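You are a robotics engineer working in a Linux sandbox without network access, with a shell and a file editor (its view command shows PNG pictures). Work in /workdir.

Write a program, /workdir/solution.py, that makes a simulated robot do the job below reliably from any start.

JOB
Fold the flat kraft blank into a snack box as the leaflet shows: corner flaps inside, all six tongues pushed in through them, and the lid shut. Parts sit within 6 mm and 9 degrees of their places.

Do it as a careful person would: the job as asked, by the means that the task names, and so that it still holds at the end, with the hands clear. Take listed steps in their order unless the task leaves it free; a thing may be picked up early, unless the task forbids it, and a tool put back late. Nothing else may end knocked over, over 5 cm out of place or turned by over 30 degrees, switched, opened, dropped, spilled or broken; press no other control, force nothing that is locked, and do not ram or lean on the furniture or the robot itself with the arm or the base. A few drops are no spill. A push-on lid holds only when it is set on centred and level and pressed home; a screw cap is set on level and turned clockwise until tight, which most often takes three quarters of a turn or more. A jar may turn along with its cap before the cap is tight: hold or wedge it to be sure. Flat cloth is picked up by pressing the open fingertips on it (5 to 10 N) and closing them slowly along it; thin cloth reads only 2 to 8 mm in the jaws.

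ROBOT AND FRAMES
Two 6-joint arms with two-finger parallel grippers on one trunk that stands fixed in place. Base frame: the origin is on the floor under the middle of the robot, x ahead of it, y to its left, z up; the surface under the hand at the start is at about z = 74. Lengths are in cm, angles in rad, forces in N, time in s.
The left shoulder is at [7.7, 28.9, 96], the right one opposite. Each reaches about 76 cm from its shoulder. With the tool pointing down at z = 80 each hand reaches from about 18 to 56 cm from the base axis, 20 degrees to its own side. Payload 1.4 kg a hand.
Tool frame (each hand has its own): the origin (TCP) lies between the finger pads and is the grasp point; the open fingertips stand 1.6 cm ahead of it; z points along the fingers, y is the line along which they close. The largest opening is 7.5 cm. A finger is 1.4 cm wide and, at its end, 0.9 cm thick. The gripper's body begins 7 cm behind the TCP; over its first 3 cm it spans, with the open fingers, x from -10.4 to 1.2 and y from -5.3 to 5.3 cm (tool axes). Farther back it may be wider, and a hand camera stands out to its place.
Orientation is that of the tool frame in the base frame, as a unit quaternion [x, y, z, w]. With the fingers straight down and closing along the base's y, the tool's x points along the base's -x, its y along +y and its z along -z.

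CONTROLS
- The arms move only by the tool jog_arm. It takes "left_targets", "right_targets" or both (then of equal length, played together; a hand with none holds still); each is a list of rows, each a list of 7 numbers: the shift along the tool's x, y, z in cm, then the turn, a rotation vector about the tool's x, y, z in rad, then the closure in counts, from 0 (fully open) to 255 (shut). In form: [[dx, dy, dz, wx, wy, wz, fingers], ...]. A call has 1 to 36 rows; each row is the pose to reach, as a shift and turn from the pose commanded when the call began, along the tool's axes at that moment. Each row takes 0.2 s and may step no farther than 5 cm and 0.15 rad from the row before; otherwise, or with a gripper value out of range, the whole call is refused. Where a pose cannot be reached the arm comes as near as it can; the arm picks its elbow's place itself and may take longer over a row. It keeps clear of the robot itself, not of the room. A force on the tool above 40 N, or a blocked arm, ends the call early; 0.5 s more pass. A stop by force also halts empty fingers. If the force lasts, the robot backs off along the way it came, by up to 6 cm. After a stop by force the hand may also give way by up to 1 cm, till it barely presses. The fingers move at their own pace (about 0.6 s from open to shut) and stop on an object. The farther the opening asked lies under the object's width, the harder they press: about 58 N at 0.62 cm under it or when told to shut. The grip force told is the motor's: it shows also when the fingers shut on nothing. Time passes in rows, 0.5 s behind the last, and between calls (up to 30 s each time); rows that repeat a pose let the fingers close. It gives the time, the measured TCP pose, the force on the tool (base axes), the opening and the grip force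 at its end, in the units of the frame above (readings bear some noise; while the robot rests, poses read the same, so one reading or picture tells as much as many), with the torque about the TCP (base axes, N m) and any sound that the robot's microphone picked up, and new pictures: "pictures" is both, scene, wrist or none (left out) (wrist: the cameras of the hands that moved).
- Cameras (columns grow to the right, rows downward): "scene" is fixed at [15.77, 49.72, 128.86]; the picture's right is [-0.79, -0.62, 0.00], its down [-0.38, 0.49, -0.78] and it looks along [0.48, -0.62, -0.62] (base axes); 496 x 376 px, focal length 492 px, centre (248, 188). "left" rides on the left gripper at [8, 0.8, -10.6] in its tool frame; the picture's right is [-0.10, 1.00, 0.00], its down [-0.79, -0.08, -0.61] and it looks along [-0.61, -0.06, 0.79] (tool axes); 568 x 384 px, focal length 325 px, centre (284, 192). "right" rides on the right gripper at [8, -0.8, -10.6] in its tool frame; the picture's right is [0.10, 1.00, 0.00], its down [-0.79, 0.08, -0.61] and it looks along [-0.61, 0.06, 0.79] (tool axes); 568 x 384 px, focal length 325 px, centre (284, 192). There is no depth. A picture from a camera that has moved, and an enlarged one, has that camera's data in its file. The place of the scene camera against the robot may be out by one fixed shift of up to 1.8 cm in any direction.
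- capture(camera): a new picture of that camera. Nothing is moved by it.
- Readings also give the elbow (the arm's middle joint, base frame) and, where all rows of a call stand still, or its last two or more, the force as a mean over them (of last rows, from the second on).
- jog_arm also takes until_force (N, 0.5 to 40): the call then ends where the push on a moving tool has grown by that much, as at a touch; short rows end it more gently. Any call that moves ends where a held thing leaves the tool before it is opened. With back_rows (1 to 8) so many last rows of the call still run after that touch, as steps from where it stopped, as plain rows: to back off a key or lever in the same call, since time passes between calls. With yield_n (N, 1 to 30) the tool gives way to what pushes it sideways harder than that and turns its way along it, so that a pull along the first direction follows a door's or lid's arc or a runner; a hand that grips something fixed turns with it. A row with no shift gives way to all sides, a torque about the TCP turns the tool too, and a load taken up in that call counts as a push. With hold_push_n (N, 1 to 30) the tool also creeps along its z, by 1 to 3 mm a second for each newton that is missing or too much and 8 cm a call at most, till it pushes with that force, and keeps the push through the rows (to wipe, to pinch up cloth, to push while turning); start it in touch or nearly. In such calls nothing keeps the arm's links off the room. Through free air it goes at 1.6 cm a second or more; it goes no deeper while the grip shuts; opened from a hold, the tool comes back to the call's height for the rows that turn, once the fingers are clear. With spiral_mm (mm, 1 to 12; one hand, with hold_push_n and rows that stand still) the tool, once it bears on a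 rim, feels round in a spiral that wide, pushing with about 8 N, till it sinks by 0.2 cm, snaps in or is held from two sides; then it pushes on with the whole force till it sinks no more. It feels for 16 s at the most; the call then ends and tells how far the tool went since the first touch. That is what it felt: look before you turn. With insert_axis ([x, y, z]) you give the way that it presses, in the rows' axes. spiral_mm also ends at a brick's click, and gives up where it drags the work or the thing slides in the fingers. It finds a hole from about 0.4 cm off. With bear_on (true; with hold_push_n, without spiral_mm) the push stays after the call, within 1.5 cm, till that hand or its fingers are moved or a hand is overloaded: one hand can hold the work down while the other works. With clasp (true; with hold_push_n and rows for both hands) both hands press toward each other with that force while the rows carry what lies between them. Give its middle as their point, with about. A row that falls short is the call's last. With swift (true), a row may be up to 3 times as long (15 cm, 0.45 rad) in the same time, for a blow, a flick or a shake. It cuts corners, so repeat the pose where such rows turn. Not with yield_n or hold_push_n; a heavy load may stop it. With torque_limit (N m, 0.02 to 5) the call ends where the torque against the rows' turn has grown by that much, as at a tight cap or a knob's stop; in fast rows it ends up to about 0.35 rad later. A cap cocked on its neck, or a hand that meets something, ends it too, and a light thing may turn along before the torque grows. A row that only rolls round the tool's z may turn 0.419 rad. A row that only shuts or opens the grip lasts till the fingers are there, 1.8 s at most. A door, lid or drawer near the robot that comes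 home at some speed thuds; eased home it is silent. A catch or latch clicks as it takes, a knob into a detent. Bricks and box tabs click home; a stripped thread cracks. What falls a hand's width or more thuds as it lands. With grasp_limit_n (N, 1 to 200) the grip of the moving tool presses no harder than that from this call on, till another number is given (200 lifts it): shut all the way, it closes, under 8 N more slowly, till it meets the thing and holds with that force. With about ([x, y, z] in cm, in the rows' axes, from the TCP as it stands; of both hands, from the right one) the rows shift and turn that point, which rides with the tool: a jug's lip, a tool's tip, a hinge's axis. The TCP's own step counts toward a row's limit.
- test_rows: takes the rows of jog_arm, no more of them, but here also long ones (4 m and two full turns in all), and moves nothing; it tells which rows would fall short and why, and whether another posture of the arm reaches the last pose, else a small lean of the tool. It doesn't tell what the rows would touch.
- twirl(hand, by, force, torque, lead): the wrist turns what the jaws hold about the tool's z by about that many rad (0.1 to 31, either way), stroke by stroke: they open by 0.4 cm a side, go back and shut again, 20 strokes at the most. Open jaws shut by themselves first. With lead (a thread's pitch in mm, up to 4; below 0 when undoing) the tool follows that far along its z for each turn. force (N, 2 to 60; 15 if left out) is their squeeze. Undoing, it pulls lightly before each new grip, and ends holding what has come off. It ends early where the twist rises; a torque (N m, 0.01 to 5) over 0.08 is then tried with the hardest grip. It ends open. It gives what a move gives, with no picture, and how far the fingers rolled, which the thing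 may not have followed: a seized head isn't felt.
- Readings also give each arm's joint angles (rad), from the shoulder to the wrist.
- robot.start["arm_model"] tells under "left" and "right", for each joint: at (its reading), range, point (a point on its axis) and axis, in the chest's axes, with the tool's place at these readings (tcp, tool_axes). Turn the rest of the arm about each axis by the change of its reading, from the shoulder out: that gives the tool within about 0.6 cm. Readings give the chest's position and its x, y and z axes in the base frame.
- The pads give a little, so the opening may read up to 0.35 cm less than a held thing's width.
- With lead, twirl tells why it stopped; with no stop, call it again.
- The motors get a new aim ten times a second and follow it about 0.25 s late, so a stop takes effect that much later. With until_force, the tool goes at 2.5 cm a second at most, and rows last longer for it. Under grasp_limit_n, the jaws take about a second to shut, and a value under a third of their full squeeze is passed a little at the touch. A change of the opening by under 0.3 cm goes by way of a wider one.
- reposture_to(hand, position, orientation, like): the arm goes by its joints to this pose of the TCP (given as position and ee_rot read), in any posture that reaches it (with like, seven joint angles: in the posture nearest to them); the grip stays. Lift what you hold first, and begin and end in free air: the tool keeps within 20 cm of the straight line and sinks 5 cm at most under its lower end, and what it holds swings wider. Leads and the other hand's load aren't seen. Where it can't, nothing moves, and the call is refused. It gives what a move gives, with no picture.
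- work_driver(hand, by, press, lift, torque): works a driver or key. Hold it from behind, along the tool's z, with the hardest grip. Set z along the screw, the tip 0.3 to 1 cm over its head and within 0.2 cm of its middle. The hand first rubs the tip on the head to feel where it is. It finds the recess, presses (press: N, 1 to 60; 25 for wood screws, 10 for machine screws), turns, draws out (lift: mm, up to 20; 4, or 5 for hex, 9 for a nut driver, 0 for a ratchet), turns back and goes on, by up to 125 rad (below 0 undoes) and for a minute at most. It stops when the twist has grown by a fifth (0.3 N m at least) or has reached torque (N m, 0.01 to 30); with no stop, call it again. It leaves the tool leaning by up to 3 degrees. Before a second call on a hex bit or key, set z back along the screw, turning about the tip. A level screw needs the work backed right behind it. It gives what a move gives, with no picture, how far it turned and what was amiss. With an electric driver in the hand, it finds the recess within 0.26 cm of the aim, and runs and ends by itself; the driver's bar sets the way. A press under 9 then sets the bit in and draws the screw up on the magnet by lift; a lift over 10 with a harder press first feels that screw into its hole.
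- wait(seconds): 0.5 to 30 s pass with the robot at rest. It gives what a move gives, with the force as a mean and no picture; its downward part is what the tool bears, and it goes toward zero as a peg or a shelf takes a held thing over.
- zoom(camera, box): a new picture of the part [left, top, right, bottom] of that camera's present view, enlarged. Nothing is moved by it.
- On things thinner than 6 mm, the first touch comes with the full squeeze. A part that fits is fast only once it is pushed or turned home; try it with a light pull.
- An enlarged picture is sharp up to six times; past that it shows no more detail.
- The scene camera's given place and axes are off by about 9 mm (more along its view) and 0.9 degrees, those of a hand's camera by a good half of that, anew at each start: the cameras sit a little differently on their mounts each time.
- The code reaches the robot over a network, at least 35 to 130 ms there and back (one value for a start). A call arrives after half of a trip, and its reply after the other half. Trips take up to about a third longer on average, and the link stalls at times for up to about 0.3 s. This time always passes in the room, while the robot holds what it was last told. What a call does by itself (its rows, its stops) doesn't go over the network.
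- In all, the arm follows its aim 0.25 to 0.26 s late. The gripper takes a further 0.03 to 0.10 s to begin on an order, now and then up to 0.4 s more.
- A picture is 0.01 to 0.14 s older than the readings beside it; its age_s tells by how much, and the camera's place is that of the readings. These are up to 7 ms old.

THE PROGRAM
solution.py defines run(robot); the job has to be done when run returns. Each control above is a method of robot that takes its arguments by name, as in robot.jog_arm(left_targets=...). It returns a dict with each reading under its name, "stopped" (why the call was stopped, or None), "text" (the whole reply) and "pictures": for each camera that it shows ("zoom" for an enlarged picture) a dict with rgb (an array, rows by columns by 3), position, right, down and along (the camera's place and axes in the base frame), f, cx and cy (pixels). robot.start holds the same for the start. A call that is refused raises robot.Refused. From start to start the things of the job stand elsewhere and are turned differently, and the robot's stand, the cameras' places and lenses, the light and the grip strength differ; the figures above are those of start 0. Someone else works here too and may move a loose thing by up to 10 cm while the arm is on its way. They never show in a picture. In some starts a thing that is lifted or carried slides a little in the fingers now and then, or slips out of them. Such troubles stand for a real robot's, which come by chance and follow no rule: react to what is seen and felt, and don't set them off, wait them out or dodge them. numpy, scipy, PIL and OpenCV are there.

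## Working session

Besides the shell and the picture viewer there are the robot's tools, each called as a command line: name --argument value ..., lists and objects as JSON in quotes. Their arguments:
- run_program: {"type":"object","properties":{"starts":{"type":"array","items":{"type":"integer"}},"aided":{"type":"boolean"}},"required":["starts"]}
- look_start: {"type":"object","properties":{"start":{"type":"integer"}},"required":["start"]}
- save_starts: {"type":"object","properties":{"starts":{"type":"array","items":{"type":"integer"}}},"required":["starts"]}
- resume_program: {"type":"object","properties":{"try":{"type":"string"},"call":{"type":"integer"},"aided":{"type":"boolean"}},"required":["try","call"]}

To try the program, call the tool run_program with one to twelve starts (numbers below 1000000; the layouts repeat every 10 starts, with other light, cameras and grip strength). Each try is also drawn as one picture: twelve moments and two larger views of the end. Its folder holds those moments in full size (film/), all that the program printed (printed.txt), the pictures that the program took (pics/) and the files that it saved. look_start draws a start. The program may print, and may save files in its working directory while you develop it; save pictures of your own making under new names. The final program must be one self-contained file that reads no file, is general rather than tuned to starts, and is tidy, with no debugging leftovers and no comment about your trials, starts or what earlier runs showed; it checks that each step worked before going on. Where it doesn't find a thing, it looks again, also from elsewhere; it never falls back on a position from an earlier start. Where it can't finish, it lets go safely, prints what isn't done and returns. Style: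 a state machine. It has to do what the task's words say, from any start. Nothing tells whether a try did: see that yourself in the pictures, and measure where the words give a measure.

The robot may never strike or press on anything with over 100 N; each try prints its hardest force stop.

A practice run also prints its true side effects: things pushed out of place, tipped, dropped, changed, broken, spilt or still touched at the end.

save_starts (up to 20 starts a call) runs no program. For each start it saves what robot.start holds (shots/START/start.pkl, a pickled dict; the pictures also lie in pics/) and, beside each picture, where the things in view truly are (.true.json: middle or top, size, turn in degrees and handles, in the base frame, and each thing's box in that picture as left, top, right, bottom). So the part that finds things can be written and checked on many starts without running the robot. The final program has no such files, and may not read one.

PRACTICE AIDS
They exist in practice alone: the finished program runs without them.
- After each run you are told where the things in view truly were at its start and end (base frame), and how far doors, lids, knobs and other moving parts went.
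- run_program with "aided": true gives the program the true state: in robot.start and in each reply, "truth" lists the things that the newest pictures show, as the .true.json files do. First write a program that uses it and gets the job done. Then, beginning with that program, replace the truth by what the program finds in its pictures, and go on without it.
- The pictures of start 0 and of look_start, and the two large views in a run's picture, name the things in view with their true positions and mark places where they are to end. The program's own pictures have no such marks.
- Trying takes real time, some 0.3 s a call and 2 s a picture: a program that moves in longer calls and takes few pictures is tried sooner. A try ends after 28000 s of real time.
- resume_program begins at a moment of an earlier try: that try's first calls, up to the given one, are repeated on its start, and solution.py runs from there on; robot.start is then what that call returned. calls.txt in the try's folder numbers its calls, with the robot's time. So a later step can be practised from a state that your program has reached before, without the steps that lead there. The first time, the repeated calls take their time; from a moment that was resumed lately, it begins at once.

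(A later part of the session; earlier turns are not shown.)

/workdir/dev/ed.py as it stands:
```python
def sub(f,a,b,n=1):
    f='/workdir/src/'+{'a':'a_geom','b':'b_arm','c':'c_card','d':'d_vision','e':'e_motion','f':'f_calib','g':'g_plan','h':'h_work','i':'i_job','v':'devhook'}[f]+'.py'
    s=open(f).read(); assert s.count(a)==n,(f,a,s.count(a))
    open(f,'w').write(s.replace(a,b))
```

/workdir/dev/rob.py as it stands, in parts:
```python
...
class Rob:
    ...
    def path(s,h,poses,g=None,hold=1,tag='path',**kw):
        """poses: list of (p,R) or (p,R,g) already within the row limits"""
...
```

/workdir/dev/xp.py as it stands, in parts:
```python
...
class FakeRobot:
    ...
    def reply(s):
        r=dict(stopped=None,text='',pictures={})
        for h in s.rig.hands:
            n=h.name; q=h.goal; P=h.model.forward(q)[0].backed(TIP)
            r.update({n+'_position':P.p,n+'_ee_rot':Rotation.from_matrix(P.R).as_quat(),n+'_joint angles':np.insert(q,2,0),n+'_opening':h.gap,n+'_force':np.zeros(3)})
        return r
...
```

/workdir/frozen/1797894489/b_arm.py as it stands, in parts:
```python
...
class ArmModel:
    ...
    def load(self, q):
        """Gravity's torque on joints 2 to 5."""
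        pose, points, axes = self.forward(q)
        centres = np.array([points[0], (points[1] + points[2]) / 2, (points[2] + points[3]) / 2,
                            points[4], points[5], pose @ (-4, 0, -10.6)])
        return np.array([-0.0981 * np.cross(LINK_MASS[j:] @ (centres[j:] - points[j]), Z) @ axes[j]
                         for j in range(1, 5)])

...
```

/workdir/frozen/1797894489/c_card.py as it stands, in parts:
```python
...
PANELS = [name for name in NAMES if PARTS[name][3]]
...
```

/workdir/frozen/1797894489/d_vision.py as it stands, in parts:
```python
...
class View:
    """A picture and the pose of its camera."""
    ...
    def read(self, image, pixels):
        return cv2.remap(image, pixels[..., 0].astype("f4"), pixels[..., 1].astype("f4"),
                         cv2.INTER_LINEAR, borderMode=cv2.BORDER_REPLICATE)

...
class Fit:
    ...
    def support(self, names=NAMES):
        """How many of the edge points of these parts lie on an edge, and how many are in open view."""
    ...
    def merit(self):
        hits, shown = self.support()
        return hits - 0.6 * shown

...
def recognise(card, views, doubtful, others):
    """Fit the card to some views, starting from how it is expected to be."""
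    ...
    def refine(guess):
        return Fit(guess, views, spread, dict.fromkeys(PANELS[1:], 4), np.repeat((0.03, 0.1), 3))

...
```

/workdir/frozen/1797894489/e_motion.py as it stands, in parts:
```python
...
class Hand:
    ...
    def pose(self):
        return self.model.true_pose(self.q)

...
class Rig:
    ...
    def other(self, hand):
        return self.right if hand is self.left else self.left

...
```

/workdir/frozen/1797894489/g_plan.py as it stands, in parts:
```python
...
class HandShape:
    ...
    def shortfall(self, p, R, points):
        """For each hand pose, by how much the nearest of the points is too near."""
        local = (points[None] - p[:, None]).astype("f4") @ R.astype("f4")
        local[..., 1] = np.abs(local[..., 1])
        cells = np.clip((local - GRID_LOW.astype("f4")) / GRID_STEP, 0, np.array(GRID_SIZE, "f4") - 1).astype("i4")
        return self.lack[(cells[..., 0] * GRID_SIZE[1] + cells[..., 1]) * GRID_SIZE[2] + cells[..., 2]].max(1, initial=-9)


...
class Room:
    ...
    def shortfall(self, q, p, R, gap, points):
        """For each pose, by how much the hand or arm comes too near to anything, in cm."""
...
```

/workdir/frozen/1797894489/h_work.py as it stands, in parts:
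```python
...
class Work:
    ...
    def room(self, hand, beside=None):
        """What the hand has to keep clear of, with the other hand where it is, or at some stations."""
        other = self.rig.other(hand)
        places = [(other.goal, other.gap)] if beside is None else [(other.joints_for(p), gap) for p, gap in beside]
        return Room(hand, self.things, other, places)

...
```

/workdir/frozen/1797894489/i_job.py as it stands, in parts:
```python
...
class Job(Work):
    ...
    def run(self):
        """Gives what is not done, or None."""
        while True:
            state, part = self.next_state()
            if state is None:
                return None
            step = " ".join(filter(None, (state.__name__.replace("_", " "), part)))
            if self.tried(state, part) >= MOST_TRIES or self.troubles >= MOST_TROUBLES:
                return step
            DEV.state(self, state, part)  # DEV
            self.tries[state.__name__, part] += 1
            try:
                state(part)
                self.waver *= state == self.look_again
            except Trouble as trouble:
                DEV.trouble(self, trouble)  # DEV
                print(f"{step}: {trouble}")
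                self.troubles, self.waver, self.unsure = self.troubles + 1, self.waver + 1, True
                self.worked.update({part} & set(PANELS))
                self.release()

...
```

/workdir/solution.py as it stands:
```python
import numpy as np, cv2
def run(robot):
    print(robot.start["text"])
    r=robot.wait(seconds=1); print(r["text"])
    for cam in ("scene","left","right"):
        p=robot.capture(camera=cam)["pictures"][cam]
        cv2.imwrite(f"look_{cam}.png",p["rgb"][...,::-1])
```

resume_program --try "079_start63" --call 590

```text
start 63: the program ran to its end; ended at 1075 s after 4 calls; force stops 0; side effects: kraft lid is still touched; picture: runs/080_start63/film.png
truly, at the start (base frame, cm): kraft snack box middle [48.0, 4.7, 74.0], turned 7.0 degrees; kraft snack box left front corner flap middle [39.6, -5.0, 74.7], turned to -0.0 degrees (shut 90.0, open 0.0); kraft snack box left front tongue middle [37.1, -0.6, 75.0], turned to -0.0 degrees (shut 65.0, open 0.0); kraft snack box left wall middle [38.3, 3.5, 74.7], turned to 12.0 degrees (shut 90.0, open 0.0); kraft snack box left back tongue middle [36.1, 7.1, 75.0], turned to -0.0 degrees (shut 65.0, open 0.0); large gold collar middle [43.5, -20.0, 75.7], turned -90.0 degrees; kraft snack box left back corner flap middle [38.6, 12.1, 74.0], turned to 0.0 degrees (shut 90.0, open 0.0); kraft snack box left lid skirt middle [36.9, 21.4, 74.3], turned to 12.0 degrees (shut 90.0, open 0.0); kraft snack box left lid tongue middle [36.1, 25.1, 74.4], turned to -0.0 degrees (shut 36.0, open 0.0); kraft snack box front wall middle [49.2, -4.0, 74.7], turned to 12.0 degrees (shut 90.0, open 0.0); kraft snack box left lid corner flap middle [35.8, 28.6, 74.3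], turned to -0.0 degrees (shut 90.0, open 0.0); kraft snack box back wall middle [46.9, 13.6, 74.0], turned to -0.0 degrees (shut 90.0, open 0.0); kraft snack box lid middle [45.8, 22.6, 74.0], turned to -0.0 degrees (shut 90.0, open 0.0); kraft snack box lid lip middle [44.8, 29.8, 74.4], turned to 12.0 degrees (shut 90.0, open 0.0); kraft snack box right front corner flap middle [58.7, -2.6, 74.7], turned to -0.0 degrees (shut 90.0, open 0.0); kraft snack box right back corner flap middle [55.3, 14.2, 74.0], turned to 0.0 degrees (shut 90.0, open 0.0)
truly, at the end (base frame, cm): kraft snack box middle [58.8, 8.7, 74.1], turned 90.0 degrees; kraft snack box lid middle [40.8, 8.7, 74.0], turned to -0.0 degrees (shut 90.0, open 0.0); kraft snack box right lid tongue middle [37.1, 16.2, 75.8], turned to -0.0 degrees (shut 36.0, open 0.0); kraft snack box right lid corner flap middle [33.5, 17.8, 74.3], turned to 0.0 degrees (shut 90.0, open 0.0); kraft snack box lid lip middle [33.5, 8.7, 74.3], turned to 12.1 degrees (shut 90.0, open 0.0); kraft snack box left lid tongue middle [37.1, 1.0, 75.8], turned to -0.0 degrees (shut 36.0, open 0.0); kraft snack box left lid skirt middle [40.9, 1.1, 75.5], turned to 86.2 degrees (shut 90.0, open 0.0); kraft snack box right lid skirt middle [40.9, 16.2, 75.5], turned to 89.4 degrees (shut 90.0, open 0.0); kraft snack box left lid corner flap middle [33.6, -0.4, 74.3], turned to -0.1 degrees (shut 90.0, open 0.0); kraft snack box back wall middle [49.9, 8.7, 74.0], turned to -0.0 degrees (shut 90.0, open 0.0); kraft snack box left back corner flap middle [50.3, 1.8, 75.7], turned to 85.8 degrees (shut 90.0, open 0.0); kraft snack box right back corner flap middle [50.3, 15.6, 75.7], turned to 86.6 degrees (shut 90.0, open 0.0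); kraft snack box left back tongue middle [54.9, 1.1, 78.8], turned to 8.4 degrees (shut 65.0, open 0.0); kraft snack box left wall middle [58.8, 1.3, 77.0], turned to 79.9 degrees (shut 90.0, open 0.0); kraft snack box right wall middle [58.8, 16.1, 77.0], turned to 79.5 degrees (shut 90.0, open 0.0); kraft snack box left front corner flap middle [61.8, 1.9, 77.2], turned to 90.2 degrees (shut 90.0, open 0.0)
truly, parts that move: kraft snack box left front corner flap turns from 90 (shut) to 0 (open) degrees: -0 at the start, -0 to 153.5 on the way, 90.2 at the end; kraft snack box left front tongue turns from 65 (shut) to 0 (open) degrees: -0 at the start, -0 to 95.8 on the way, 72.6 at the end; kraft snack box left wall turns from 90 (shut) to 0 (open) degrees: 12 at the start, 12 to 139.2 on the way, 79.9 at the end; kraft snack box left back tongue turns from 65 (shut) to 0 (open) degrees: -0 at the start, -0 to 28.8 on the way, 8.4 at the end; kraft snack box left back corner flap turns from 90 (shut) to 0 (open) degrees: 0 at the start, 0 to 148.5 on the way, 85.8 at the end; kraft snack box left lid skirt turns from 90 (shut) to 0 (open) degrees: 12 at the start, 11.4 to 147 on the way, 86.2 at the end; kraft snack box left lid tongue turns from 36 (shut) to 0 (open) degrees: -0 at the start, -0 to -0 on the way, -0 at the end; kraft snack box front wall turns from 90 (shut) to 0 (open) degrees: 12 at the start, 0.7 to 91.1 on the way, 87.7 at the end
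time_s: 1073.2
left_position: [36.81, 20.6, 75.75]
left_ee_rot: [0.032, 0.951, 0.055, 0.304]
left_force: [-1.9, 3.7, 5.4]
left_moment: [-0.03, -0.01, -0.03]
left_opening: 0.0
left_gripper_force: 0.0
left_joint angles: [0.426, 0.382, 0.0, 2.527, -0.314, 1.894, 0.267]
left_elbow: [16.78, 25.41, 120.61]
right_position: [38.0, 5.74, 75.49]
right_ee_rot: [-0.012, 0.994, 0.112, -0.012]
right_force: [-1.8, -2.1, 13.5]
right_moment: [-0.01, -0.11, -0.02]
right_opening: 0.0
right_gripper_force: 0.0
right_joint angles: [0.719, 1.047, 0.0, 1.182, 0.784, 1.386, 0.707]
right_elbow: [24.61, -13.84, 109.08]
left joints allow a turn about the tool's z of: [2.443, -1.745]
chest position: [-0.01, 0.01, 96.0]
chest axes: [[1.0, 0.0, 0.0002], [0.0, 1.0, 0.0], [-0.0002, 0.0, 1.0]]
time_s: 1075.0
left_position: [36.81, 20.6, 75.75]
left_ee_rot: [0.032, 0.951, 0.055, 0.304]
left_force: [-1.0, 2.5, 5.4]
left_mean force: [-1.57, 3.06, 5.25]
left_moment: [-0.05, -0.02, -0.05]
left_opening: 0.0
left_gripper_force: 0.1
left_joint angles: [0.426, 0.382, 0.0, 2.527, -0.314, 1.894, 0.267]
left_elbow: [16.78, 25.41, 120.61]
right_position: [38.0, 5.74, 75.49]
right_ee_rot: [-0.012, 0.994, 0.112, -0.012]
right_force: [-1.3, -1.6, 12.2]
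right_mean force: [-1.54, -1.42, 12.78]
right_moment: [-0.01, -0.11, -0.03]
right_opening: 0.0
right_gripper_force: 0.0
right_joint angles: [0.719, 1.047, 0.0, 1.182, 0.784, 1.386, 0.707]
right_elbow: [24.61, -13.84, 109.08]
chest position: [-0.01, 0.01, 96.0]
chest axes: [[1.0, 0.0, 0.0002], [0.0, 1.0, 0.0], [-0.0002, 0.0, 1.0]]
```

```bash
cd /workdir; python3 - <<'EOF'
import sys; sys.path.insert(0,'dev')
from ed import sub
sub('d','''                other = refine(other)
                fit = other if other.merit() > fit.merit() + 8 * (name not in doubtful) else fit
''','''                other = refine(other)
                gain, borne_out = other.merit() - fit.merit(), other.support([name])[0] > hits
                if (gain > 0 and name in doubtful) or (gain > 8 and borne_out):
                    fit = other
''')
EOF
cat > /tmp/t608.py <<'EOF'
import sys,pickle; sys.path.insert(0,'/workdir/src'); sys.path.insert(0,'/workdir/dev')
from i_job import *
card,vs,t=pickle.load(open('/workdir/runs/079_start63/seen_608.pkl','rb'))
w=pickle.load(open('/workdir/runs/079_start63/snap_599.pkl','rb'))
views=[View(dict(rgb=r,f=f,cx=c[0]+.5,cy=c[1]+.5),p) for r,f,c,p in vs]
d=[n for n in PANELS if w.card.angles[n]!=w.seen.angles[n]]; print(d,w.worked)
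f=recognise(card,views,d,w.worked|set(d)); print(f.support(),{k:(round(v),t.get(k)) for k,v in f.card.angles.items()})
EOF
python3 /tmp/t608.py; cat dev/ed.py; sed -n 1,200p src/c_card.py
```

```text
['lip'] {'wallR', 'skirtL', 'backflapR', 'lidflapR', 'floor', 'backflapL', 'frontflapL', 'lip', 'skirtR', 'wallL', 'front', 'frontflapR', 'lid'}
(1044, 1105) {'back': (0, None), 'floor': (88, 88.2), 'front': (89, 88.6), 'lid': (0, -0.0), 'lip': (6, None), 'wallL': (90, 90.2), 'frontflapL': (90, 106.1), 'backflapL': (91, 89.7), 'skirtL': (87, 86.1), 'lidflapL': (2, None), 'fronttongueL': (66, 67.8), 'backtongueL': (66, 65.8), 'lidtongueL': (0, -0.0), 'wallR': (90, 90.3), 'frontflapR': (90, 89.9), 'backflapR': (91, 89.9), 'skirtR': (89, 88.1), 'lidflapR': (2, 1.2), 'fronttongueR': (67, 67.8), 'backtongueR': (67, 68.2), 'lidtongueR': (0, -0.0)}
def sub(f,a,b,n=1):
    f='/workdir/src/'+{'a':'a_geom','b':'b_arm','c':'c_card','d':'d_vision','e':'e_motion','f':'f_calib','g':'g_plan','h':'h_work','i':'i_job','v':'devhook'}[f]+'.py'
    s=open(f).read(); assert s.count(a)==n,(f,a,s.count(a))
    open(f,'w').write(s.replace(a,b))
from b_arm import *  # DEV

# ---------------------------------------------------------------- the card

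# The blank's plan, in cm: the origin is the middle of the floor, x runs to the right wall, y to the lid.
# Each part has its parent, a point of its crease, the way it lies from there and its rectangle.
PARTS = {
    "back": (None, (0, 0), (0, 0), (-6.77, 6.77, 5.7, 12.1)),
    "floor": ("back", (0, 5.7), (0, -1), (-6.9, 6.9, -5.7, 5.7)),
    "front": ("floor", (0, -5.7), (0, -1), (-6.77, 6.77, -12.0, -5.7)),
    "lid": ("back", (0, 12.1), (0, 1), (-7.53, 7.53, 12.1, 23.9)),
    "lip": ("lid", (0, 23.9), (0, 1), (-7.38, 7.38, 23.9, 26.8)),
}
SIDES = {"L": -1, "R": 1}
HOLES, TONGUES = {}, {}


def d_shape(middle, way, width, length):
    """The outline of a hole or tongue, from the middle of its straight side."""
    middle, way, radius = vec(*middle), vec(*way), width / 2
    across = vec(way[1], -way[0]) * radius
    arc = [middle + way * (length - radius + radius * np.sin(a)) + across * np.cos(a)
           for a in np.linspace(0, np.pi, 9)]
    return np.array([middle + across] + arc + [middle - across])


def add_side(n, s):
    for name, parent, near, far, low, high in (
            ("wall", "floor", 6.9, 13.2, -5.7, 5.7), ("frontflap", "front", 6.77, 12.27, -11.9, -5.85),
            ("backflap", "back", 6.77, 10.17, 5.85, 11.9), ("skirt", "lid", 7.53, 10.43, 12.4, 23.88),
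            ("lidflap", "lip", 7.38, 11.0, 24.02, 26.77)):
        PARTS[name + n] = (parent, (s * near, (low + high) / 2), (s, 0), (*sorted((s * near, s * far)), low, high))
    for name, parent, x, y, width, length in (
            ("fronttongue", "wall", 12.37, -3.9, 1.84, 1.71), ("backtongue", "wall", 12.37, 3.9, 1.84, 1.71),
            ("lidtongue", "skirt", 9.86, 21.72, 1.46, 1.35)):
        PARTS[name + n] = (parent + n, (s * x, y), (-s, 0), None)
        TONGUES[name + n] = d_shape((s * x, y), (-s, 0), width, length)
    HOLES["frontflap" + n] = d_shape((s * 8.57, -11.39), (0, 1), 2.1, 2.04)
    HOLES["backflap" + n] = d_shape((s * 8.57, 11.39), (0, -1), 2.1, 2.04)
    HOLES["lidflap" + n] = d_shape((s * 9.54, 26.37), (0, -1), 1.7, 1.65)


for side_name, side_sign in SIDES.items():
    add_side(side_name, side_sign)
NAMES = list(PARTS)
PANELS = [name for name in NAMES if PARTS[name][3]]
AS_CUT = dict.fromkeys(NAMES, 0.0) | dict.fromkeys(("front", "wallL", "wallR", "skirtL", "skirtR", "lip"), 12.0)


def creases_to(name):
    return [name] + creases_to(PARTS[name][0]) if PARTS[name][0] else []


MOVED_BY = np.array([[crease in creases_to(name) for crease in NAMES] for name in NAMES], float)


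class Card:
    """The card's state: the pose of its back wall's plane and the angle of every crease, in degrees."""

    def __init__(self, pose, angles):
        self.pose, self.angles = pose, dict(angles)
        self.frames, self.creases = {"back": pose}, {"back": (pose.p, np.zeros(3))}
        for name in NAMES[1:]:
            parent, point, way, _ = PARTS[name]
            point, axis, frame = vec(*point, 0), vec(way[1], -way[0], 0), self.frames[parent]
            self.frames[name] = frame @ hinge(point, axis, angles[name])
            self.creases[name] = (frame @ point, frame.R @ axis)

    def folded(self, **angles):
        return Card(self.pose, self.angles | angles)

    def moved(self, pose):
        return Card(pose, self.angles)

    def nested(self):
        """The card with each flap kept inside the side wall or the skirt that stands over it."""
        angles = dict(self.angles)
        for side, (flap, cover, *others) in product(SIDES, (("frontflap", "wall", "floor", "front"),
                                                            ("backflap", "wall", "floor"), ("lidflap", "skirt", "lip"))):
            if min(angles[name] for name in (cover + side, *others)) > 75:
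                angles[flap + side], angles[cover + side] = max(angles[flap + side], 90), min(angles[cover + side], 90.5)
        return self if angles == self.angles else Card(self.pose, angles)

    def upright(self):
        """Whether the box stands on its floor, rather than lying on its back wall."""
        return self.pose.R[2, 1] > 0.7

    def at(self, name, point, off=0.0):
        """Where a point of a part is, or a point so far off its inner face."""
        return self.frames[name] @ (*point, off)

    def corners(self, name):
        x0, x1, y0, y1 = PARTS[name][3]
        return self.frames[name] @ [(x0, y0, 0), (x1, y0, 0), (x1, y1, 0), (x0, y1, 0)]

    def hides(self, eye, points, margin=0.12):
        """Which points lie behind a panel, seen from the eye."""
        hidden = np.zeros(len(points), bool)
        for name in PANELS:
            x0, x1, y0, y1 = PARTS[name][3]
            back = self.frames[name].inv()
            start, ends = back @ eye, back @ points
            crossing = (start[2] * ends[:, 2] < 0) & (np.abs(ends[:, 2]) > 0.06)
            share = start[2] / np.where(crossing, start[2] - ends[:, 2], 1)
            x, y = (start[:2] + (ends[:, :2] - start[:2]) * share[:, None]).T
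            hidden |= crossing & (x > x0 - margin) & (x < x1 + margin) & (y > y0 - margin) & (y < y1 + margin)
        return hidden

    def edge_points(self):
        """Points along all edges and creases, and the direction of the line at each."""
        R = np.array([self.frames[name].R for name in NAMES])[EDGE_PART]
        p = np.array([self.frames[name].p for name in NAMES])[EDGE_PART]
        return np.einsum("nij,nj->ni", R, EDGE_POINT) + p, np.einsum("nij,nj->ni", R, EDGE_WAY)

    def free_edges(self):
        """Which edge points show as a step in brightness rather than as a dark groove."""
        bent = np.array([self.angles[name] > (12 if name in TONGUES else 45) for name in NAMES])
        return (EDGE_KIND == RIM) | bent[EDGE_OWNER]


RIM, CREASE, SLIT = range(3)


def trace_edges():
    rows = []

    def line(name, a, b, kind, trim=0.0, owner=None):
        a, b = vec(*a, 0), vec(*b, 0)
        length = np.linalg.norm(b - a) - 2 * trim
        count = max(1, round(length / 0.35))
        rows.extend((NAMES.index(name), NAMES.index(owner or name), kind,
                     *(a + unit(b - a) * (trim + (k + 0.5) * length / count)), *unit(b - a)) for k in range(count))

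    def on_crease(name, middle, axis):
        _, point, way, _ = PARTS[name]
        return way[axis] != 0 and abs(middle[axis] - point[axis]) < 0.01

    for name in PANELS:
        x0, x1, y0, y1 = PARTS[name][3]
        ring = [(x0, y0), (x1, y0), (x1, y1), (x0, y1), (x0, y0)]
        for a, b in zip(ring, ring[1:]):
            middle, axis = (vec(*a) + b) / 2, int(a[1] == b[1])
            if on_crease(name, middle, axis):
                line(name, a, b, CREASE, 0.12)
            elif not any(PARTS[child][0] == name and on_crease(child, middle, axis) for child in PANELS):
                line(name, a, b, RIM, 0.12)
    for name, outline in HOLES.items():
        for a, b in zip(outline, np.roll(outline, 1, 0)):
            line(name, a, b, RIM)
    for name, outline in TONGUES.items():
        for a, b in zip(outline, outline[1:]):
            line(name, a, b, SLIT)
            line(PARTS[name][0], b, a, SLIT, owner=name)
    rows = np.array(rows)
    return *rows[:, :3].astype(int).T, rows[:, 3:6], rows[:, 6:]


EDGE_PART, EDGE_OWNER, EDGE_KIND, EDGE_POINT, EDGE_WAY = trace_edges()
```

```bash
cd /workdir; for s in 62 66; do grep -B6 -A12 "TROUBLE" runs/079_start$s/log.txt | cut -c1-200; echo; done; grep -h "STATE" runs/079_start6*/log.txt | awk '{print $3}' | sort | uniq -c; grep -h "^END" runs/079_start6*/log.txt
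```

```text
  SEEN 248 t=316 (1318, 1342) [52.7  7. ] 89.9
STATE 248 bend_tongues wallR t=316 cpu=27
   edge 0 -0.03 -0.04
   risen -1.01 0.71
   HOLD fronttongueR (0.6, 0.18) 0
   sight (148, 213) [-0.52  0.38  0.16] 78.0
TROUBLE 271 the card is not where it was < bend_tongues crease sight
bend tongues wallR: the card is not where it was
STATE 279 look_again  t=348 cpu=28
  SEEN 288 t=356 (1606, 1642) [52.9  6.6] 89.6 wallR=79
STATE 288 bend_tongues wallR t=356 cpu=29
   HOLD fronttongueR (0.6, 0.18) 0
   sight (213, 218) [ 0.   -0.24 -0.04] 79.5
   HOLD backtongueR (0.6, 0.18) 0
   sight (271, 287) [-0.   -0.15 -0.08] 74.2
   LAG right [-0.38 -0.33 -0.23] 1039 [ 0.6   0.9   0.94  0.9   1.36 -0.53]
   REST right [-0.37 -0.33 -0.22]
  SEEN 333 t=417 (1241, 1283) [52.9  6.8] 89.7 fronttongueR=65(62) backtongueR=65(68)
   gauge fronttongueR 64 21.52

   edge 0 0.17 0.1
   risen -0.49 0.99
   HOLD fronttongueL (0.6, 0.18) 0
   sight (269, 283) [ 0.06 -0.02  0.13] 78.7
   HOLD backtongueL (0.6, 0.18) 0
   sight (271, 333) [-0.02  0.12  0.09] 78.2
TROUBLE 344 the card is not where it was < bend_tongues crease sight
bend tongues wallL: the card is not where it was
STATE 352 look_again  t=443 cpu=33
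  SEEN 361 t=452 (1728, 1833) [50.2  0.2] 92.1 wallL=73
STATE 361 bend_tongues wallL t=452 cpu=33
   HOLD backtongueL (0.6, 0.18) 0
   sight (292, 300) [0.02 0.17 0.07] 73.1
  SEEN 390 t=490 (1347, 1399) [50.1  0.1] 92.1 wallL=74 wallR=61(63)
   gauge backtongueL 66 19.33
   GAUGE backtongueL 64.5 63.0
STATE 394 lean_wall wallL t=494 cpu=36
  SEEN 415 t=522 (1179, 1227) [50.1  0.2] 91.9 wallR=61(64)
STATE 415 roll_up  t=522 cpu=37

     22 bend_tongues
     10 calibrate
     10 find
     20 lean_wall
      5 look_again
     14 place
     10 press_lip
     20 push_lid_tongue
     10 roll_up
     45 set_corner_flap
     29 set_lid_flap
     29 set_skirt
     10 shut_lid
     11 shut_wall
     10 slide_out
     10 stand_up
     20 tuck_flap
END 882 t=1644 cpu=88
END 829 t=1545 cpu=99
END 934 t=1661 cpu=80
END 998 t=1947 cpu=114
END 852 t=1625 cpu=89
END 785 t=1201 cpu=69
END 840 t=1400 cpu=104
END 811 t=1375 cpu=86
END 840 t=1393 cpu=81
END 802 t=1343 cpu=100
```

```bash
cd /workdir; python3 dev/build.py; wc solution.py; sed -n 1,130p solution.py; python3 - <<'EOF'
import ast,re,collections
src=open('/workdir/solution.py').read(); t=ast.parse(src)
uses=collections.Counter()
for n in ast.walk(t):
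    if isinstance(n,ast.Name) and isinstance(n.ctx,ast.Load): uses[n.id]+=1
    if isinstance(n,ast.Attribute) and isinstance(n.ctx,ast.Load): uses[n.attr]+=1
for n in ast.walk(t):
    if isinstance(n,(ast.FunctionDef,ast.ClassDef)) and not uses[n.name] and not n.name.startswith('__'): print('unused def',n.name)
    if isinstance(n,(ast.Import,ast.ImportFrom)):
        for a in n.names:
            if not uses[a.asname or a.name]: print('unused import',a.name)
    if isinstance(n,ast.Attribute) and isinstance(n.ctx,ast.Store) and not uses[n.attr]: print('unused attr',n.attr,n.lineno)
for n in t.body:
    if isinstance(n,ast.Assign):
        for x in ast.walk(n):
            if isinstance(x,ast.Name) and isinstance(x.ctx,ast.Store) and not uses[x.id]: print('unused const',x.id)
for f in ast.walk(t):
    if isinstance(f,ast.FunctionDef):
        loads={x.id for x in ast.walk(f) if isinstance(x,ast.Name) and isinstance(x.ctx,ast.Load)}
        for x in ast.walk(f):
            if isinstance(x,ast.Name) and isinstance(x.ctx,ast.Store) and x.id not in loads and x.id!='_': print('unused local',f.name,x.id,x.lineno)
        for a in f.args.args:
            if a.arg not in loads and a.arg not in('self','_'): print('unused arg',f.name,a.arg)
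print([i+1 for i,l in enumerate(src.split('\n')) if len(l)>125], 'DEV' in src)
EOF
```

```text
/workdir/solution.py 2115 lines; longest 129
  2115  13293 110159 solution.py
"""Fold a flat kraft blank into a snack box with two arms.

The job is a state machine (class Job). A model of the card, with an angle for each crease, is fitted to the hands'
pictures after every step, and that state tells which step comes next or has to be made again:

  find, calibrate      find the blank, learn where the hands truly are, map the table
  place                slide the blank to where both hands reach it
  set_corner_flap      stand the four corner flaps up
  bend_tongues         raise each side wall and bend its two tongues in
  lean_wall, roll_up   lean the side walls out, and roll floor and front wall up between them
  shut_wall, slide_out shut the side walls, their tongues through the corner flaps, and squeeze them home
  set_skirt, set_lid_flap, push_lid_tongue
                       fold the lid's rim, its flaps inside, and push its two tongues in through them
  stand_up, tuck_flap  tip the box onto its floor and lay the front flaps against the side walls
  shut_lid, press_lip  shut the lid and press it home

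Lengths are in cm, forces in N; angles of creases are in degrees.
"""
from collections import Counter
from contextlib import suppress
from copy import copy
from itertools import product

import cv2
import numpy as np
from scipy.ndimage import gaussian_filter1d, maximum_filter
from scipy.sparse.csgraph import dijkstra
from scipy.spatial.transform import Rotation
from scipy.stats import siegelslopes

# ---------------------------------------------------------------- geometry

X, Y, Z = np.eye(3)
TABLE = 74.0
RANDOM = np.random.default_rng(0)


def vec(*parts):
    return np.array(parts, float)


def unit(v):
    v = np.asarray(v, float)
    return v / np.linalg.norm(v)


def skew(v):
    return np.array([[0, -v[2], v[1]], [v[2], 0, -v[0]], [-v[1], v[0], 0.0]])


def rot(v):
    """The rotation matrix of a rotation vector."""
    angle = np.linalg.norm(v)
    if angle < 1e-12:
        return np.eye(3)
    k = skew(np.asarray(v) / angle)
    return np.eye(3) + np.sin(angle) * k + (1 - np.cos(angle)) * k @ k


def rotvec(matrix):
    return Rotation.from_matrix(matrix).as_rotvec()


def turn(axis, degrees):
    return rot(unit(axis) * np.radians(degrees))


class Pose:
    """A rigid frame. `a @ b` chains frames, or carries points out of frame a."""

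    def __init__(self, p=(0, 0, 0), R=np.eye(3)):
        self.p, self.R = np.array(p, float), np.array(R, float)

    def __matmul__(self, other):
        if isinstance(other, Pose):
            return Pose(self.p + self.R @ other.p, self.R @ other.R)
        return np.asarray(other, float) @ self.R.T + self.p

    def inv(self):
        return Pose(-self.R.T @ self.p, self.R.T)

    def shifted(self, by):
        return Pose(self.p + by, self.R)

    def backed(self, distance):
        return self.shifted(-distance * self.R[:, 2])

    def toward(self, other, share):
        return Pose(self.p + share * (other.p - self.p), self.R @ rot(share * rotvec(self.R.T @ other.R)))

    def gap(self, other):
        return np.linalg.norm(other.p - self.p), np.linalg.norm(rotvec(self.R.T @ other.R))


def hinge(point, axis, degrees):
    R = turn(axis, degrees)
    return Pose(point - R @ point, R)


def aim(z, x=None, y=None):
    """Tool axes with the fingers along z, and x or y as near as can be to the one given."""
    z = unit(z)
    if x is None:
        x = np.cross(y, z)
    x = unit(x - z * np.dot(x, z))
    return np.c_[x, np.cross(z, x), z]


# ---------------------------------------------------------------- arm model

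TIP = 1.6  # Hand poses in this program are those of the fingertips, this far ahead of the TCP.
JOINT_LOW = vec(-2.583, -1.536, 0.035, -1.536, 0.035, -2.059)
JOINT_HIGH = vec(3.019, 2.059, 3.054, 1.536, 3.107, 2.059)
JOINT_SQUARE = vec(0, 0, np.pi / 2, np.pi / 2, np.pi / 2, 0)
UPPER_ARM, FOREARM, FOREARM_RISE, WRIST_DROP = 26.4, 24.5, 6.0, 7.4
WRIST_IN_HAND = vec(-4.4, 0, -16.625 - TIP)
LINK_MASS = vec(0, 1.47, 0.98, 0.47, 0.4, 0.6)
DOWN = np.diag([-1.0, 1, -1])

# What is calibrated: joint zeros, shift and turn of the arm's foot, sag per N m, shift and turn of the camera.
ZEROS, FOOT, SAG, MOUNT = slice(0, 6), slice(6, 12), slice(12, 16), slice(16, 22)
CAL_MEAN = np.r_[np.zeros(12), np.radians([0.05, 0.05, 0.5, 0.3]), np.zeros(6)]
CAL_SPREAD = np.r_[np.radians([1.5, 1.5, 1.5, 3, 3, 3]), 1, 1, 0.7, np.radians([0.6, 0.8, 0.5]),
                   np.radians([0.1, 0.15, 0.3, 0.3]), 0.4, 0.4, 0.7, np.radians([0.7, 0.7, 0.7])]


class ArmModel:
    """Kinematics of one arm, both as its motors read and, after calibration, as it truly is."""

    def __init__(self, side):
unused attr opening 663
[1423] False
```

```bash
cd /workdir; grep -n "\.force\b\|\.opening\b" src/*.py dev/xp.py | cut -c1-170; sed -n 1423p solution.py; cat src/f_calib.py; cat dev/build.py | tail -30
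```

```text
src/devhook.py:19:        print('  ',tag,*[f'{k}={t.get(k,"?")}' for k in names],f"box={b[0]['centre'][:2]} {b[0]['yaw']:.0f} t{b[0]['tilt']}" if b and b[1]>=n and not ha
src/e_motion.py:34:        self.opening, self.force = reply[self.name + "_opening"], vec(*reply[self.name + "_force"])
            if q is not None and q[2] > 0.6 and room.shortfall(q[None], pose.p[None], R[None], SHUT, np.zeros((0, 3)))[0] < -3.5:
from e_motion import *  # DEV

# ---------------------------------------------------------------- calibration and the table


class Calibration:
    """Gathers what the hand cameras saw of the still blank, and fits the arm models and the blank's place to it."""

    def __init__(self, hands, card):
        self.hands, self.card, self.sights = hands, card, []

    def count(self, hand):
        return sum(self.hands[k] is hand for k, _, _, _ in self.sights)

    def views(self):
        for _, _, seen, view in self.sights:
            view.pose = self.card.pose @ seen
        return [view for _, _, _, view in self.sights]

    def add_sight(self, hand, view):
        """Keep a view if it shows the blank and agrees with the others."""
        for reach in (100,) if self.count(hand) < 3 else (0, 60):
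            trial = copy(view)
            if reach:
                trial.align(self.card, reach)
            fit = Fit(self.card, [trial], STILL, {}, (1, 1, 1, 3, 3, 3), (14, 10, 7, 5, 3, 3, 2, 2))
            hits, shown = fit.support()
            DEV.note("calib", hand.name, reach, hits, shown, fit.views[0].pose.p - view.pose.p)  # DEV
            if hits >= max(200, 0.75 * shown):
                view.fields = {}
                self.sights.append((self.hands.index(hand), hand.q, self.card.pose.inv() @ fit.views[0].pose, view))
                if self.solve() > 1.3:
                    DEV.note("outlier")  # DEV
                    self.sights.pop()
                    self.solve()
                return

    def solve(self):
        """Gives the misfit that is left, which is about 1 for good sights."""
        size = len(CAL_MEAN)
        for _ in range(3):
            rows = [np.c_[np.diag(1 / np.tile(CAL_SPREAD, 2)), np.zeros((2 * size, 3))],
                    np.c_[np.zeros((3, 2 * size)), np.eye(3) / 100]]
            misses = [(CAL_MEAN - hand.model.cal) / CAL_SPREAD for hand in self.hands] + [np.zeros(3)]
            for k, q, seen, _ in self.sights:
                model, seen = self.hands[k].model, self.card.pose @ seen
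                camera, slopes = model.camera(q), np.zeros((6, 2 * size + 3))
                slopes[:, k * size:(k + 1) * size] = model.camera_slopes(q)
                slopes[:, -3:] = -np.c_[np.eye(6)[:, :2], np.r_[np.cross(Z, seen.p - self.card.pose.p), Z]]
                weigh = np.block([[np.eye(3) / 0.07, -skew(18 * seen.R[:, 2]) / 0.07],
                                  [np.zeros((3, 3)), np.eye(3) / 0.0025]])
                rows.append(weigh @ slopes)
                misses.append(weigh @ np.r_[seen.p - camera.p, rotvec(seen.R @ camera.R.T)])
            change = np.linalg.lstsq(np.vstack(rows), np.concatenate(misses), rcond=None)[0]
            for k, hand in enumerate(self.hands):
                hand.model.cal += change[k * size:(k + 1) * size]
            pose = self.card.pose
            self.card = self.card.moved(Pose(pose.p + (*change[-3:-1], 0), rot(Z * change[-1]) @ pose.R))
        return np.sqrt(np.sum(np.square(misses[3:])) / (6 * len(self.sights) + 1))


def leaning_board(foot, slope=0.0):
    """Points on a board that leans away from the robot. Its foot runs through (foot, 0) at a slope against y."""
    return np.array([(foot + slope * y + 0.4 * z, y, TABLE + z) for y in range(-30, 46, 2) for z in range(0, 27, 2)])


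class Table:
    """The table round the blank, mapped by its colour: its near edge, its left end and what stands on it.

    What is of a deeper colour than the wood is a low thing; what is paler beyond the blank is the leaflet."""

    def __init__(self, card, views):
        xs, ys = np.arange(22, 82, 0.5), np.arange(-44, 44, 0.5)
        cells = np.stack(np.broadcast_arrays(xs[:, None], ys, TABLE), -1)
        hues, shown = [], []
        for view in views:
            pixels, seen = view.project(cells)
            hues.append(-np.diff(view.read(cv2.blur(view.tone, (3, 3)), pixels)))
            shown.append(view.inside(pixels, seen) & (view.read(view.dark.astype("f4"), pixels) < 0.5)
                         & ~card.hides(view.pose.p, cells.reshape(-1, 3) - 0.2 * Z, 0.6).reshape(cells.shape[:2]))
        hues, shown = np.array(hues), np.array(shown)
        near = np.linalg.norm(cells - card.at("back", (0, 6)), axis=-1) < 22
        hues -= np.median(hues[shown & near & np.all(hues > (0.1, 0.14), -1)], 0)

        def mostly(kind):
            cells = ((kind & shown).sum(0) > 0.6 * shown.sum(0)).astype("u1")
            return cv2.morphologyEx(cells, cv2.MORPH_OPEN, np.ones((3, 3))) > 0

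        wood, deep, pale = (mostly(kind) for kind in (np.all(np.abs(hues) < (0.09, 0.15), -1),
                                                      hues[..., 1] > 0.2, hues[..., 1] < -0.15))
        ahead = wood[:, np.abs(ys) < 24]
        self.edge = np.percentile(xs[ahead.argmax(0)[ahead.any(0)]], 20)
        patches = cv2.connectedComponents((wood | (near & ~shown.any(0))).astype("u1"))[1]
        top = patches == np.bincount(patches[near & wood]).argmax()
        rows = top[(xs > self.edge + 1) & (xs < self.edge + 28)]
        self.end = np.percentile(ys[::-1][rows[:, ::-1].argmax(1)], 85)
        beyond = (pale & (xs[:, None] > self.edge + 22))[:, np.abs(ys - self.end + 22) < 14]
        feet = np.c_[ys[np.abs(ys - self.end + 22) < 14], xs[beyond.argmax(0)]][beyond.any(0)]
        slope, self.foot = siegelslopes(feet[:, 1], feet[:, 0]) if len(feet) > 9 else (0, xs[-1])
        self.low = cells[::2, ::2][(deep & (xs[:, None] > self.edge) & (ys < self.end - 30))[::2, ::2]]
        aside = [(x, y, TABLE + 4) for x in self.edge + np.arange(14, 40, 2) for y in self.end + np.arange(5, 22, 2)]
        self.things = np.vstack([self.low + 3.6 * Z, self.low[::3] + 1.5 * Z, leaning_board(self.foot, slope), aside])
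        DEV.table(self, wood, deep, pale, slope)  # DEV
The job is a state machine (class Job). A model of the card, with an angle for each crease, is fitted to the hands'
pictures after every step, and that state tells which step comes next or has to be made again:

  find, calibrate      find the blank, learn where the hands truly are, map the table
  place                slide the blank to where both hands reach it
  set_corner_flap      stand the four corner flaps up
  bend_tongues         raise each side wall and bend its two tongues in
  lean_wall, roll_up   lean the side walls out, and roll floor and front wall up between them
  shut_wall, slide_out shut the side walls, their tongues through the corner flaps, and squeeze them home
  set_skirt, set_lid_flap, push_lid_tongue
                       fold the lid's rim, its flaps inside, and push its two tongues in through them
  stand_up, tuck_flap  tip the box onto its floor and lay the front flaps against the side walls
  shut_lid, press_lip  shut the lid and press it home

Lengths are in cm, forces in N; angles of creases are in degrees.
"""
'''
parts=[]
for f in sorted(glob.glob('/workdir/src/[a-i]_*.py')):
    lines=[]
    for l in open(f).read().split('\n'):
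        if l.endswith('# DEV'): continue
        if l.endswith('  # DEDENT'): l=l[4:-len('  # DEDENT')]
        lines.append(l)
    parts.append('\n'.join(lines).strip('\n'))
text=HEAD+'\n\n\n'.join(parts)+'\n'
assert 'DEV' not in text
out=sys.argv[1] if len(sys.argv)>1 else '/workdir/solution.py'
open(out,'w').write(text); compile(text,out,'exec')
print(out,text.count('\n'),'lines; longest',max(map(len,text.split('\n'))))
```

```bash
cd /workdir; python3 - <<'EOF'
import sys; sys.path.insert(0,'dev')
from ed import sub
sub('e','''        self.opening, self.force = reply[self.name + "_opening"], vec(*reply[self.name + "_force"])
''','''        self.opening, self.force = reply[self.name + "_opening"], vec(*reply[self.name + "_force"])  # DEV
''')
sub('h','''            if q is not None and q[2] > 0.6 and room.shortfall(q[None], pose.p[None], R[None], SHUT, np.zeros((0, 3)))[0] < -3.5:
''','''            if q is None or q[2] < 0.6:
                continue
            if room.shortfall(q[None], pose.p[None], R[None], SHUT, np.zeros((0, 3)))[0] < -3.5:
''')
sub('i','''            except Trouble as trouble:
''','''            except (Trouble, ValueError, IndexError) as trouble:  # The latter arise where pictures show too little.
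''')
EOF
python3 dev/build.py; cp solution.py dev/solution_v1.py
```

```text
/workdir/solution.py 2116 lines; longest 124
```

run_program --starts '[70,71,72,73,74,75,76,77,78,79]'

```text
start 70: the program ran to its end; ended at 1681 s after 891 calls; force stops 0; side effects: none; picture: runs/081_start70/film.png
truly, at the start (base frame, cm): kraft snack box middle [52.2, -5.7, 74.0], turned 25.0 degrees; large gold collar middle [43.5, -30.0, 75.7], turned -90.0 degrees; kraft snack box left front tongue middle [43.4, -14.1, 75.0], turned to -0.0 degrees (shut 65.0, open 0.0); kraft snack box left lid corner flap middle [33.3, 13.4, 74.3], turned to -0.0 degrees (shut 90.0, open 0.0); kraft snack box left lid tongue middle [34.6, 10.1, 74.4], turned to -0.0 degrees (shut 36.0, open 0.0); kraft snack box left front corner flap middle [47.1, -17.5, 74.7], turned to -0.0 degrees (shut 90.0, open 0.0); kraft snack box left lid skirt middle [36.5, 6.8, 74.3], turned to 12.0 degrees (shut 90.0, open 0.0); kraft snack box left wall middle [43.2, -9.8, 74.7], turned to 12.0 degrees (shut 90.0, open 0.0); kraft snack box lid lip middle [41.5, 17.2, 74.4], turned to 12.0 degrees (shut 90.0, open 0.0); kraft snack box left back tongue middle [40.1, -7.0, 75.0], turned to -0.0 degrees (shut 65.0, open 0.0); kraft snack box lid middle [44.6, 10.6, 74.0], turned to -0.0 degrees (shut 90.0, open 0.0); kraft snack box left back corner flap middle [40.9, -1.5, 74.0], turned to 0.0 degrees (shut 90.0, open 0.0); kraft snack box front wall middle [55.9, -13.6, 74.7], turned to 12.0 degrees (shut 90.0, open 0.0); kraft snack box back wall middle [48.4, 2.4, 74.0], turned to -0.0 degrees (shut 90.0, open 0.0); kraft snack box right lid corner flap middle [49.7, 21.1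, 74.3], turned to -0.0 degrees (shut 90.0, open 0.0); kraft snack box right lid tongue middle [51.4, 17.9, 74.4], turned to -0.0 degrees (shut 36.0, open 0.0)
truly, at the end (base frame, cm): kraft snack box right lid tongue middle [40.1, 10.7, 78.6], turned to 32.8 degrees (shut 36.0, open 0.0); large gold collar middle [43.5, -30.0, 75.7], turned -90.0 degrees; kraft snack box lid lip middle [47.2, 13.3, 78.9], turned to 83.4 degrees (shut 90.0, open 0.0); kraft snack box right lid skirt middle [39.9, 7.0, 79.0], turned to 90.6 degrees (shut 90.0, open 0.0); kraft snack box front wall middle [47.2, 13.0, 77.2], turned to 88.7 degrees (shut 90.0, open 0.0); kraft snack box right wall middle [40.6, 7.0, 77.1], turned to 90.1 degrees (shut 90.0, open 0.0); kraft snack box lid middle [47.5, 7.3, 80.4], turned to 91.3 degrees (shut 90.0, open 0.0); kraft snack box right back corner flap middle [40.9, 2.9, 76.9], turned to 89.8 degrees (shut 90.0, open 0.0); kraft snack box left lid corner flap middle [54.6, 12.0, 78.8], turned to 91.9 degrees (shut 90.0, open 0.0); kraft snack box left lid tongue middle [54.6, 11.3, 78.5], turned to 37.2 degrees (shut 36.0, open 0.0); kraft tape roll middle [54.5, 34.5, 75.8], turned -90.0 degrees; kraft snack box left lid skirt middle [55.1, 7.6, 79.0], turned to 85.5 degrees (shut 90.0, open 0.0); kraft snack box back wall middle [47.7, 1.5, 77.3], turned to 89.0 degrees (shut 90.0, open 0.0); tower base middle [44.5, -49.5, 75.7], turned -90.0 degrees; small gold collar middle [61.0, -32.5, 75.5], turned -90.0 degrees; wide hub middle [66.5, 37.0, 79.9], turned -90.0 degrees
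truly, parts that move: kraft snack box left front tongue turns from 65 (shut) to 0 (open) degrees: -0 at the start, -0 to 93 on the way, 65.6 at the end; kraft snack box left lid corner flap turns from 90 (shut) to 0 (open) degrees: -0 at the start, -0.1 to 161.8 on the way, 91.9 at the end; kraft snack box left lid tongue turns from 36 (shut) to 0 (open) degrees: -0 at the start, -0 to 91.1 on the way, 37.2 at the end; kraft snack box left front corner flap turns from 90 (shut) to 0 (open) degrees: -0 at the start, -0 to 151.1 on the way, 90 at the end; kraft snack box left lid skirt turns from 90 (shut) to 0 (open) degrees: 12 at the start, 12 to 151.1 on the way, 85.5 at the end; kraft snack box left wall turns from 90 (shut) to 0 (open) degrees: 12 at the start, 12 to 138 on the way, 90.3 at the end; kraft snack box lid lip turns from 90 (shut) to 0 (open) degrees: 12 at the start, -0.2 to 91.4 on the way, 83.4 at the end; kraft snack box left back tongue turns from 65 (shut) to 0 (open) degrees: -0 at the start, -0 to 87.7 on the way, 64.1 at the end
The box is folded and shut.

start 71: the program ran to its end; ended at 1496 s after 780 calls; force stops 0; side effects: none; picture: runs/081_start71/film.png
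truly, at the start (base frame, cm): kraft snack box middle [54.8, -3.7, 74.0], turned 19.0 degrees; kraft snack box left lid tongue middle [39.0, 13.8, 74.4], turned to -0.0 degrees (shut 36.0, open 0.0); kraft snack box left lid skirt middle [40.5, 10.3, 74.3], turned to 12.0 degrees (shut 90.0, open 0.0); kraft snack box left lid corner flap middle [38.0, 17.2, 74.3], turned to -0.0 degrees (shut 90.0, open 0.0); kraft snack box left front tongue middle [45.2, -11.2, 75.0], turned to -0.0 degrees (shut 65.0, open 0.0); kraft snack box left back tongue middle [42.6, -3.8, 75.0], turned to -0.0 degrees (shut 65.0, open 0.0); kraft snack box left wall middle [45.5, -6.9, 74.7], turned to 12.0 degrees (shut 90.0, open 0.0); kraft snack box left back corner flap middle [44.1, 1.6, 74.0], turned to 0.0 degrees (shut 90.0, open 0.0); kraft snack box left front corner flap middle [48.5, -15.0, 74.7], turned to -0.0 degrees (shut 90.0, open 0.0); kraft snack box lid lip middle [46.6, 20.2, 74.4], turned to 12.0 degrees (shut 90.0, open 0.0); kraft snack box lid middle [49.0, 13.3, 74.0], turned to -0.0 degrees (shut 90.0, open 0.0); large gold collar middle [53.5, -25.0, 75.7], turned -90.0 degrees; kraft snack box back wall middle [51.9, 4.7, 74.0], turned to -0.0 degrees (shut 90.0, open 0.0); kraft snack box front wall middle [57.7, -12.0, 74.7], turned to 12.0 degrees (shut 90.0, open 0.0); kraft snack box right lid skirt middle [57.4, 16.2, 74.3], turned to 12.0 degrees (shut 90.0, open 0.0); kraft snack box right lid tongue middle [56.5, 19.8, 74.4], turned to -0.0 degrees (shut 36.0, open 0.0)
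truly, at the end (base frame, cm): kraft snack box right lid tongue middle [42.6, 11.6, 78.5], turned to 36.2 degrees (shut 36.0, open 0.0); kraft snack box right lid skirt middle [42.5, 7.8, 79.0], turned to 85.3 degrees (shut 90.0, open 0.0); kraft snack box lid lip middle [49.9, 14.2, 78.9], turned to 83.7 degrees (shut 90.0, open 0.0); kraft snack box right wall middle [43.3, 7.8, 77.1], turned to 90.2 degrees (shut 90.0, open 0.0); kraft snack box front wall middle [49.9, 13.9, 77.2], turned to 88.6 degrees (shut 90.0, open 0.0); kraft snack box lid middle [50.2, 8.2, 80.4], turned to 91.3 degrees (shut 90.0, open 0.0); large gold collar middle [53.5, -25.0, 75.7], turned -90.0 degrees; kraft snack box right back corner flap middle [43.6, 3.8, 76.9], turned to 89.7 degrees (shut 90.0, open 0.0); kraft snack box left lid corner flap middle [57.3, 12.8, 78.8], turned to 92.3 degrees (shut 90.0, open 0.0); kraft snack box left lid tongue middle [57.4, 12.2, 78.6], turned to 32.4 degrees (shut 36.0, open 0.0); kraft snack box back wall middle [50.4, 2.4, 77.3], turned to 89.0 degrees (shut 90.0, open 0.0); kraft snack box left lid skirt middle [57.8, 8.5, 79.0], turned to 85.7 degrees (shut 90.0, open 0.0); tower base middle [54.5, -44.5, 75.7], turned -90.0 degrees; kraft tape roll middle [64.5, 39.5, 75.8], turned -90.0 degrees; small gold collar middle [71.0, -27.5, 75.5], turned -90.0 degrees
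truly, parts that move: kraft snack box left lid tongue turns from 36 (shut) to 0 (open) degrees: -0 at the start, -0 to 74.7 on the way, 32.4 at the end; kraft snack box left lid skirt turns from 90 (shut) to 0 (open) degrees: 12 at the start, 12 to 144.7 on the way, 85.7 at the end; kraft snack box left lid corner flap turns from 90 (shut) to 0 (open) degrees: -0 at the start, -0.1 to 158.7 on the way, 92.3 at the end; kraft snack box left front tongue turns from 65 (shut) to 0 (open) degrees: -0 at the start, -0 to 82.2 on the way, 65.4 at the end; kraft snack box left back tongue turns from 65 (shut) to 0 (open) degrees: -0 at the start, -0 to 95.2 on the way, 68.9 at the end; kraft snack box left wall turns from 90 (shut) to 0 (open) degrees: 12 at the start, 12 to 138.9 on the way, 90.2 at the end; kraft snack box left back corner flap turns from 90 (shut) to 0 (open) degrees: 0 at the start, 0 to 153.5 on the way, 89.6 at the end; kraft snack box left front corner flap turns from 90 (shut) to 0 (open) degrees: -0 at the start, -0 to 150.8 on the way, 89.8 at the end
The box is folded and shut.

start 72: the program ran to its end; ended at 1550 s after 834 calls; force stops 0; side effects: none; picture: runs/081_start72/film.png
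truly, at the start (base frame, cm): kraft snack box middle [55.7, -0.2, 74.0], turned 23.0 degrees; kraft snack box left lid tongue middle [38.7, 16.1, 74.4], turned to -0.0 degrees (shut 36.0, open 0.0); kraft snack box left lid skirt middle [40.5, 12.8, 74.3], turned to 12.0 degrees (shut 90.0, open 0.0); kraft snack box left front tongue middle [46.6, -8.3, 75.0], turned to -0.0 degrees (shut 65.0, open 0.0); kraft snack box left lid corner flap middle [37.5, 19.5, 74.3], turned to -0.0 degrees (shut 90.0, open 0.0); kraft snack box left back tongue middle [43.6, -1.1, 75.0], turned to -0.0 degrees (shut 65.0, open 0.0); kraft snack box left wall middle [46.7, -4.1, 74.7], turned to 11.9 degrees (shut 90.0, open 0.0); kraft snack box left front corner flap middle [50.2, -11.9, 74.7], turned to -0.0 degrees (shut 90.0, open 0.0); kraft snack box left back corner flap middle [44.6, 4.3, 74.0], turned to 0.0 degrees (shut 90.0, open 0.0); kraft snack box lid middle [48.7, 16.3, 74.0], turned to -0.0 degrees (shut 90.0, open 0.0); kraft snack box lid lip middle [45.8, 23.0, 74.4], turned to 12.0 degrees (shut 90.0, open 0.0); kraft snack box back wall middle [52.2, 8.0, 74.0], turned to -0.0 degrees (shut 90.0, open 0.0); large gold collar middle [53.5, -25.0, 75.7], turned -90.0 degrees; kraft snack box front wall middle [59.2, -8.3, 74.7], turned to 11.8 degrees (shut 90.0, open 0.0); kraft snack box right lid skirt middle [56.9, 19.8, 74.3], turned to 12.0 degrees (shut 90.0, open 0.0); kraft snack box right lid tongue middle [55.7, 23.4, 74.4], turned to -0.0 degrees (shut 36.0, open 0.0)
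truly, at the end (base frame, cm): kraft snack box right lid tongue middle [42.8, 10.0, 78.6], turned to 33.8 degrees (shut 36.0, open 0.0); kraft snack box right lid skirt middle [42.6, 6.2, 79.0], turned to 90.0 degrees (shut 90.0, open 0.0); kraft snack box lid lip middle [50.0, 12.5, 78.9], turned to 83.4 degrees (shut 90.0, open 0.0); kraft snack box right wall middle [43.3, 6.2, 77.1], turned to 90.2 degrees (shut 90.0, open 0.0); kraft snack box front wall middle [50.0, 12.2, 77.2], turned to 88.6 degrees (shut 90.0, open 0.0); large gold collar middle [53.5, -25.0, 75.7], turned -90.0 degrees; kraft snack box lid middle [50.2, 6.5, 80.4], turned to 91.3 degrees (shut 90.0, open 0.0); kraft snack box right back corner flap middle [43.5, 2.1, 76.9], turned to 89.7 degrees (shut 90.0, open 0.0); kraft snack box left lid corner flap middle [57.4, 11.0, 78.8], turned to 92.2 degrees (shut 90.0, open 0.0); kraft snack box left lid tongue middle [57.3, 10.4, 78.6], turned to 33.3 degrees (shut 36.0, open 0.0); kraft snack box back wall middle [50.3, 0.6, 77.3], turned to 89.0 degrees (shut 90.0, open 0.0); kraft snack box left lid skirt middle [57.7, 6.6, 79.0], turned to 90.8 degrees (shut 90.0, open 0.0); tower base middle [54.5, -44.5, 75.7], turned -90.0 degrees; kraft tape roll middle [64.5, 39.5, 75.8], turned -90.0 degrees; small gold collar middle [71.0, -27.5, 75.5], turned -90.0 degrees
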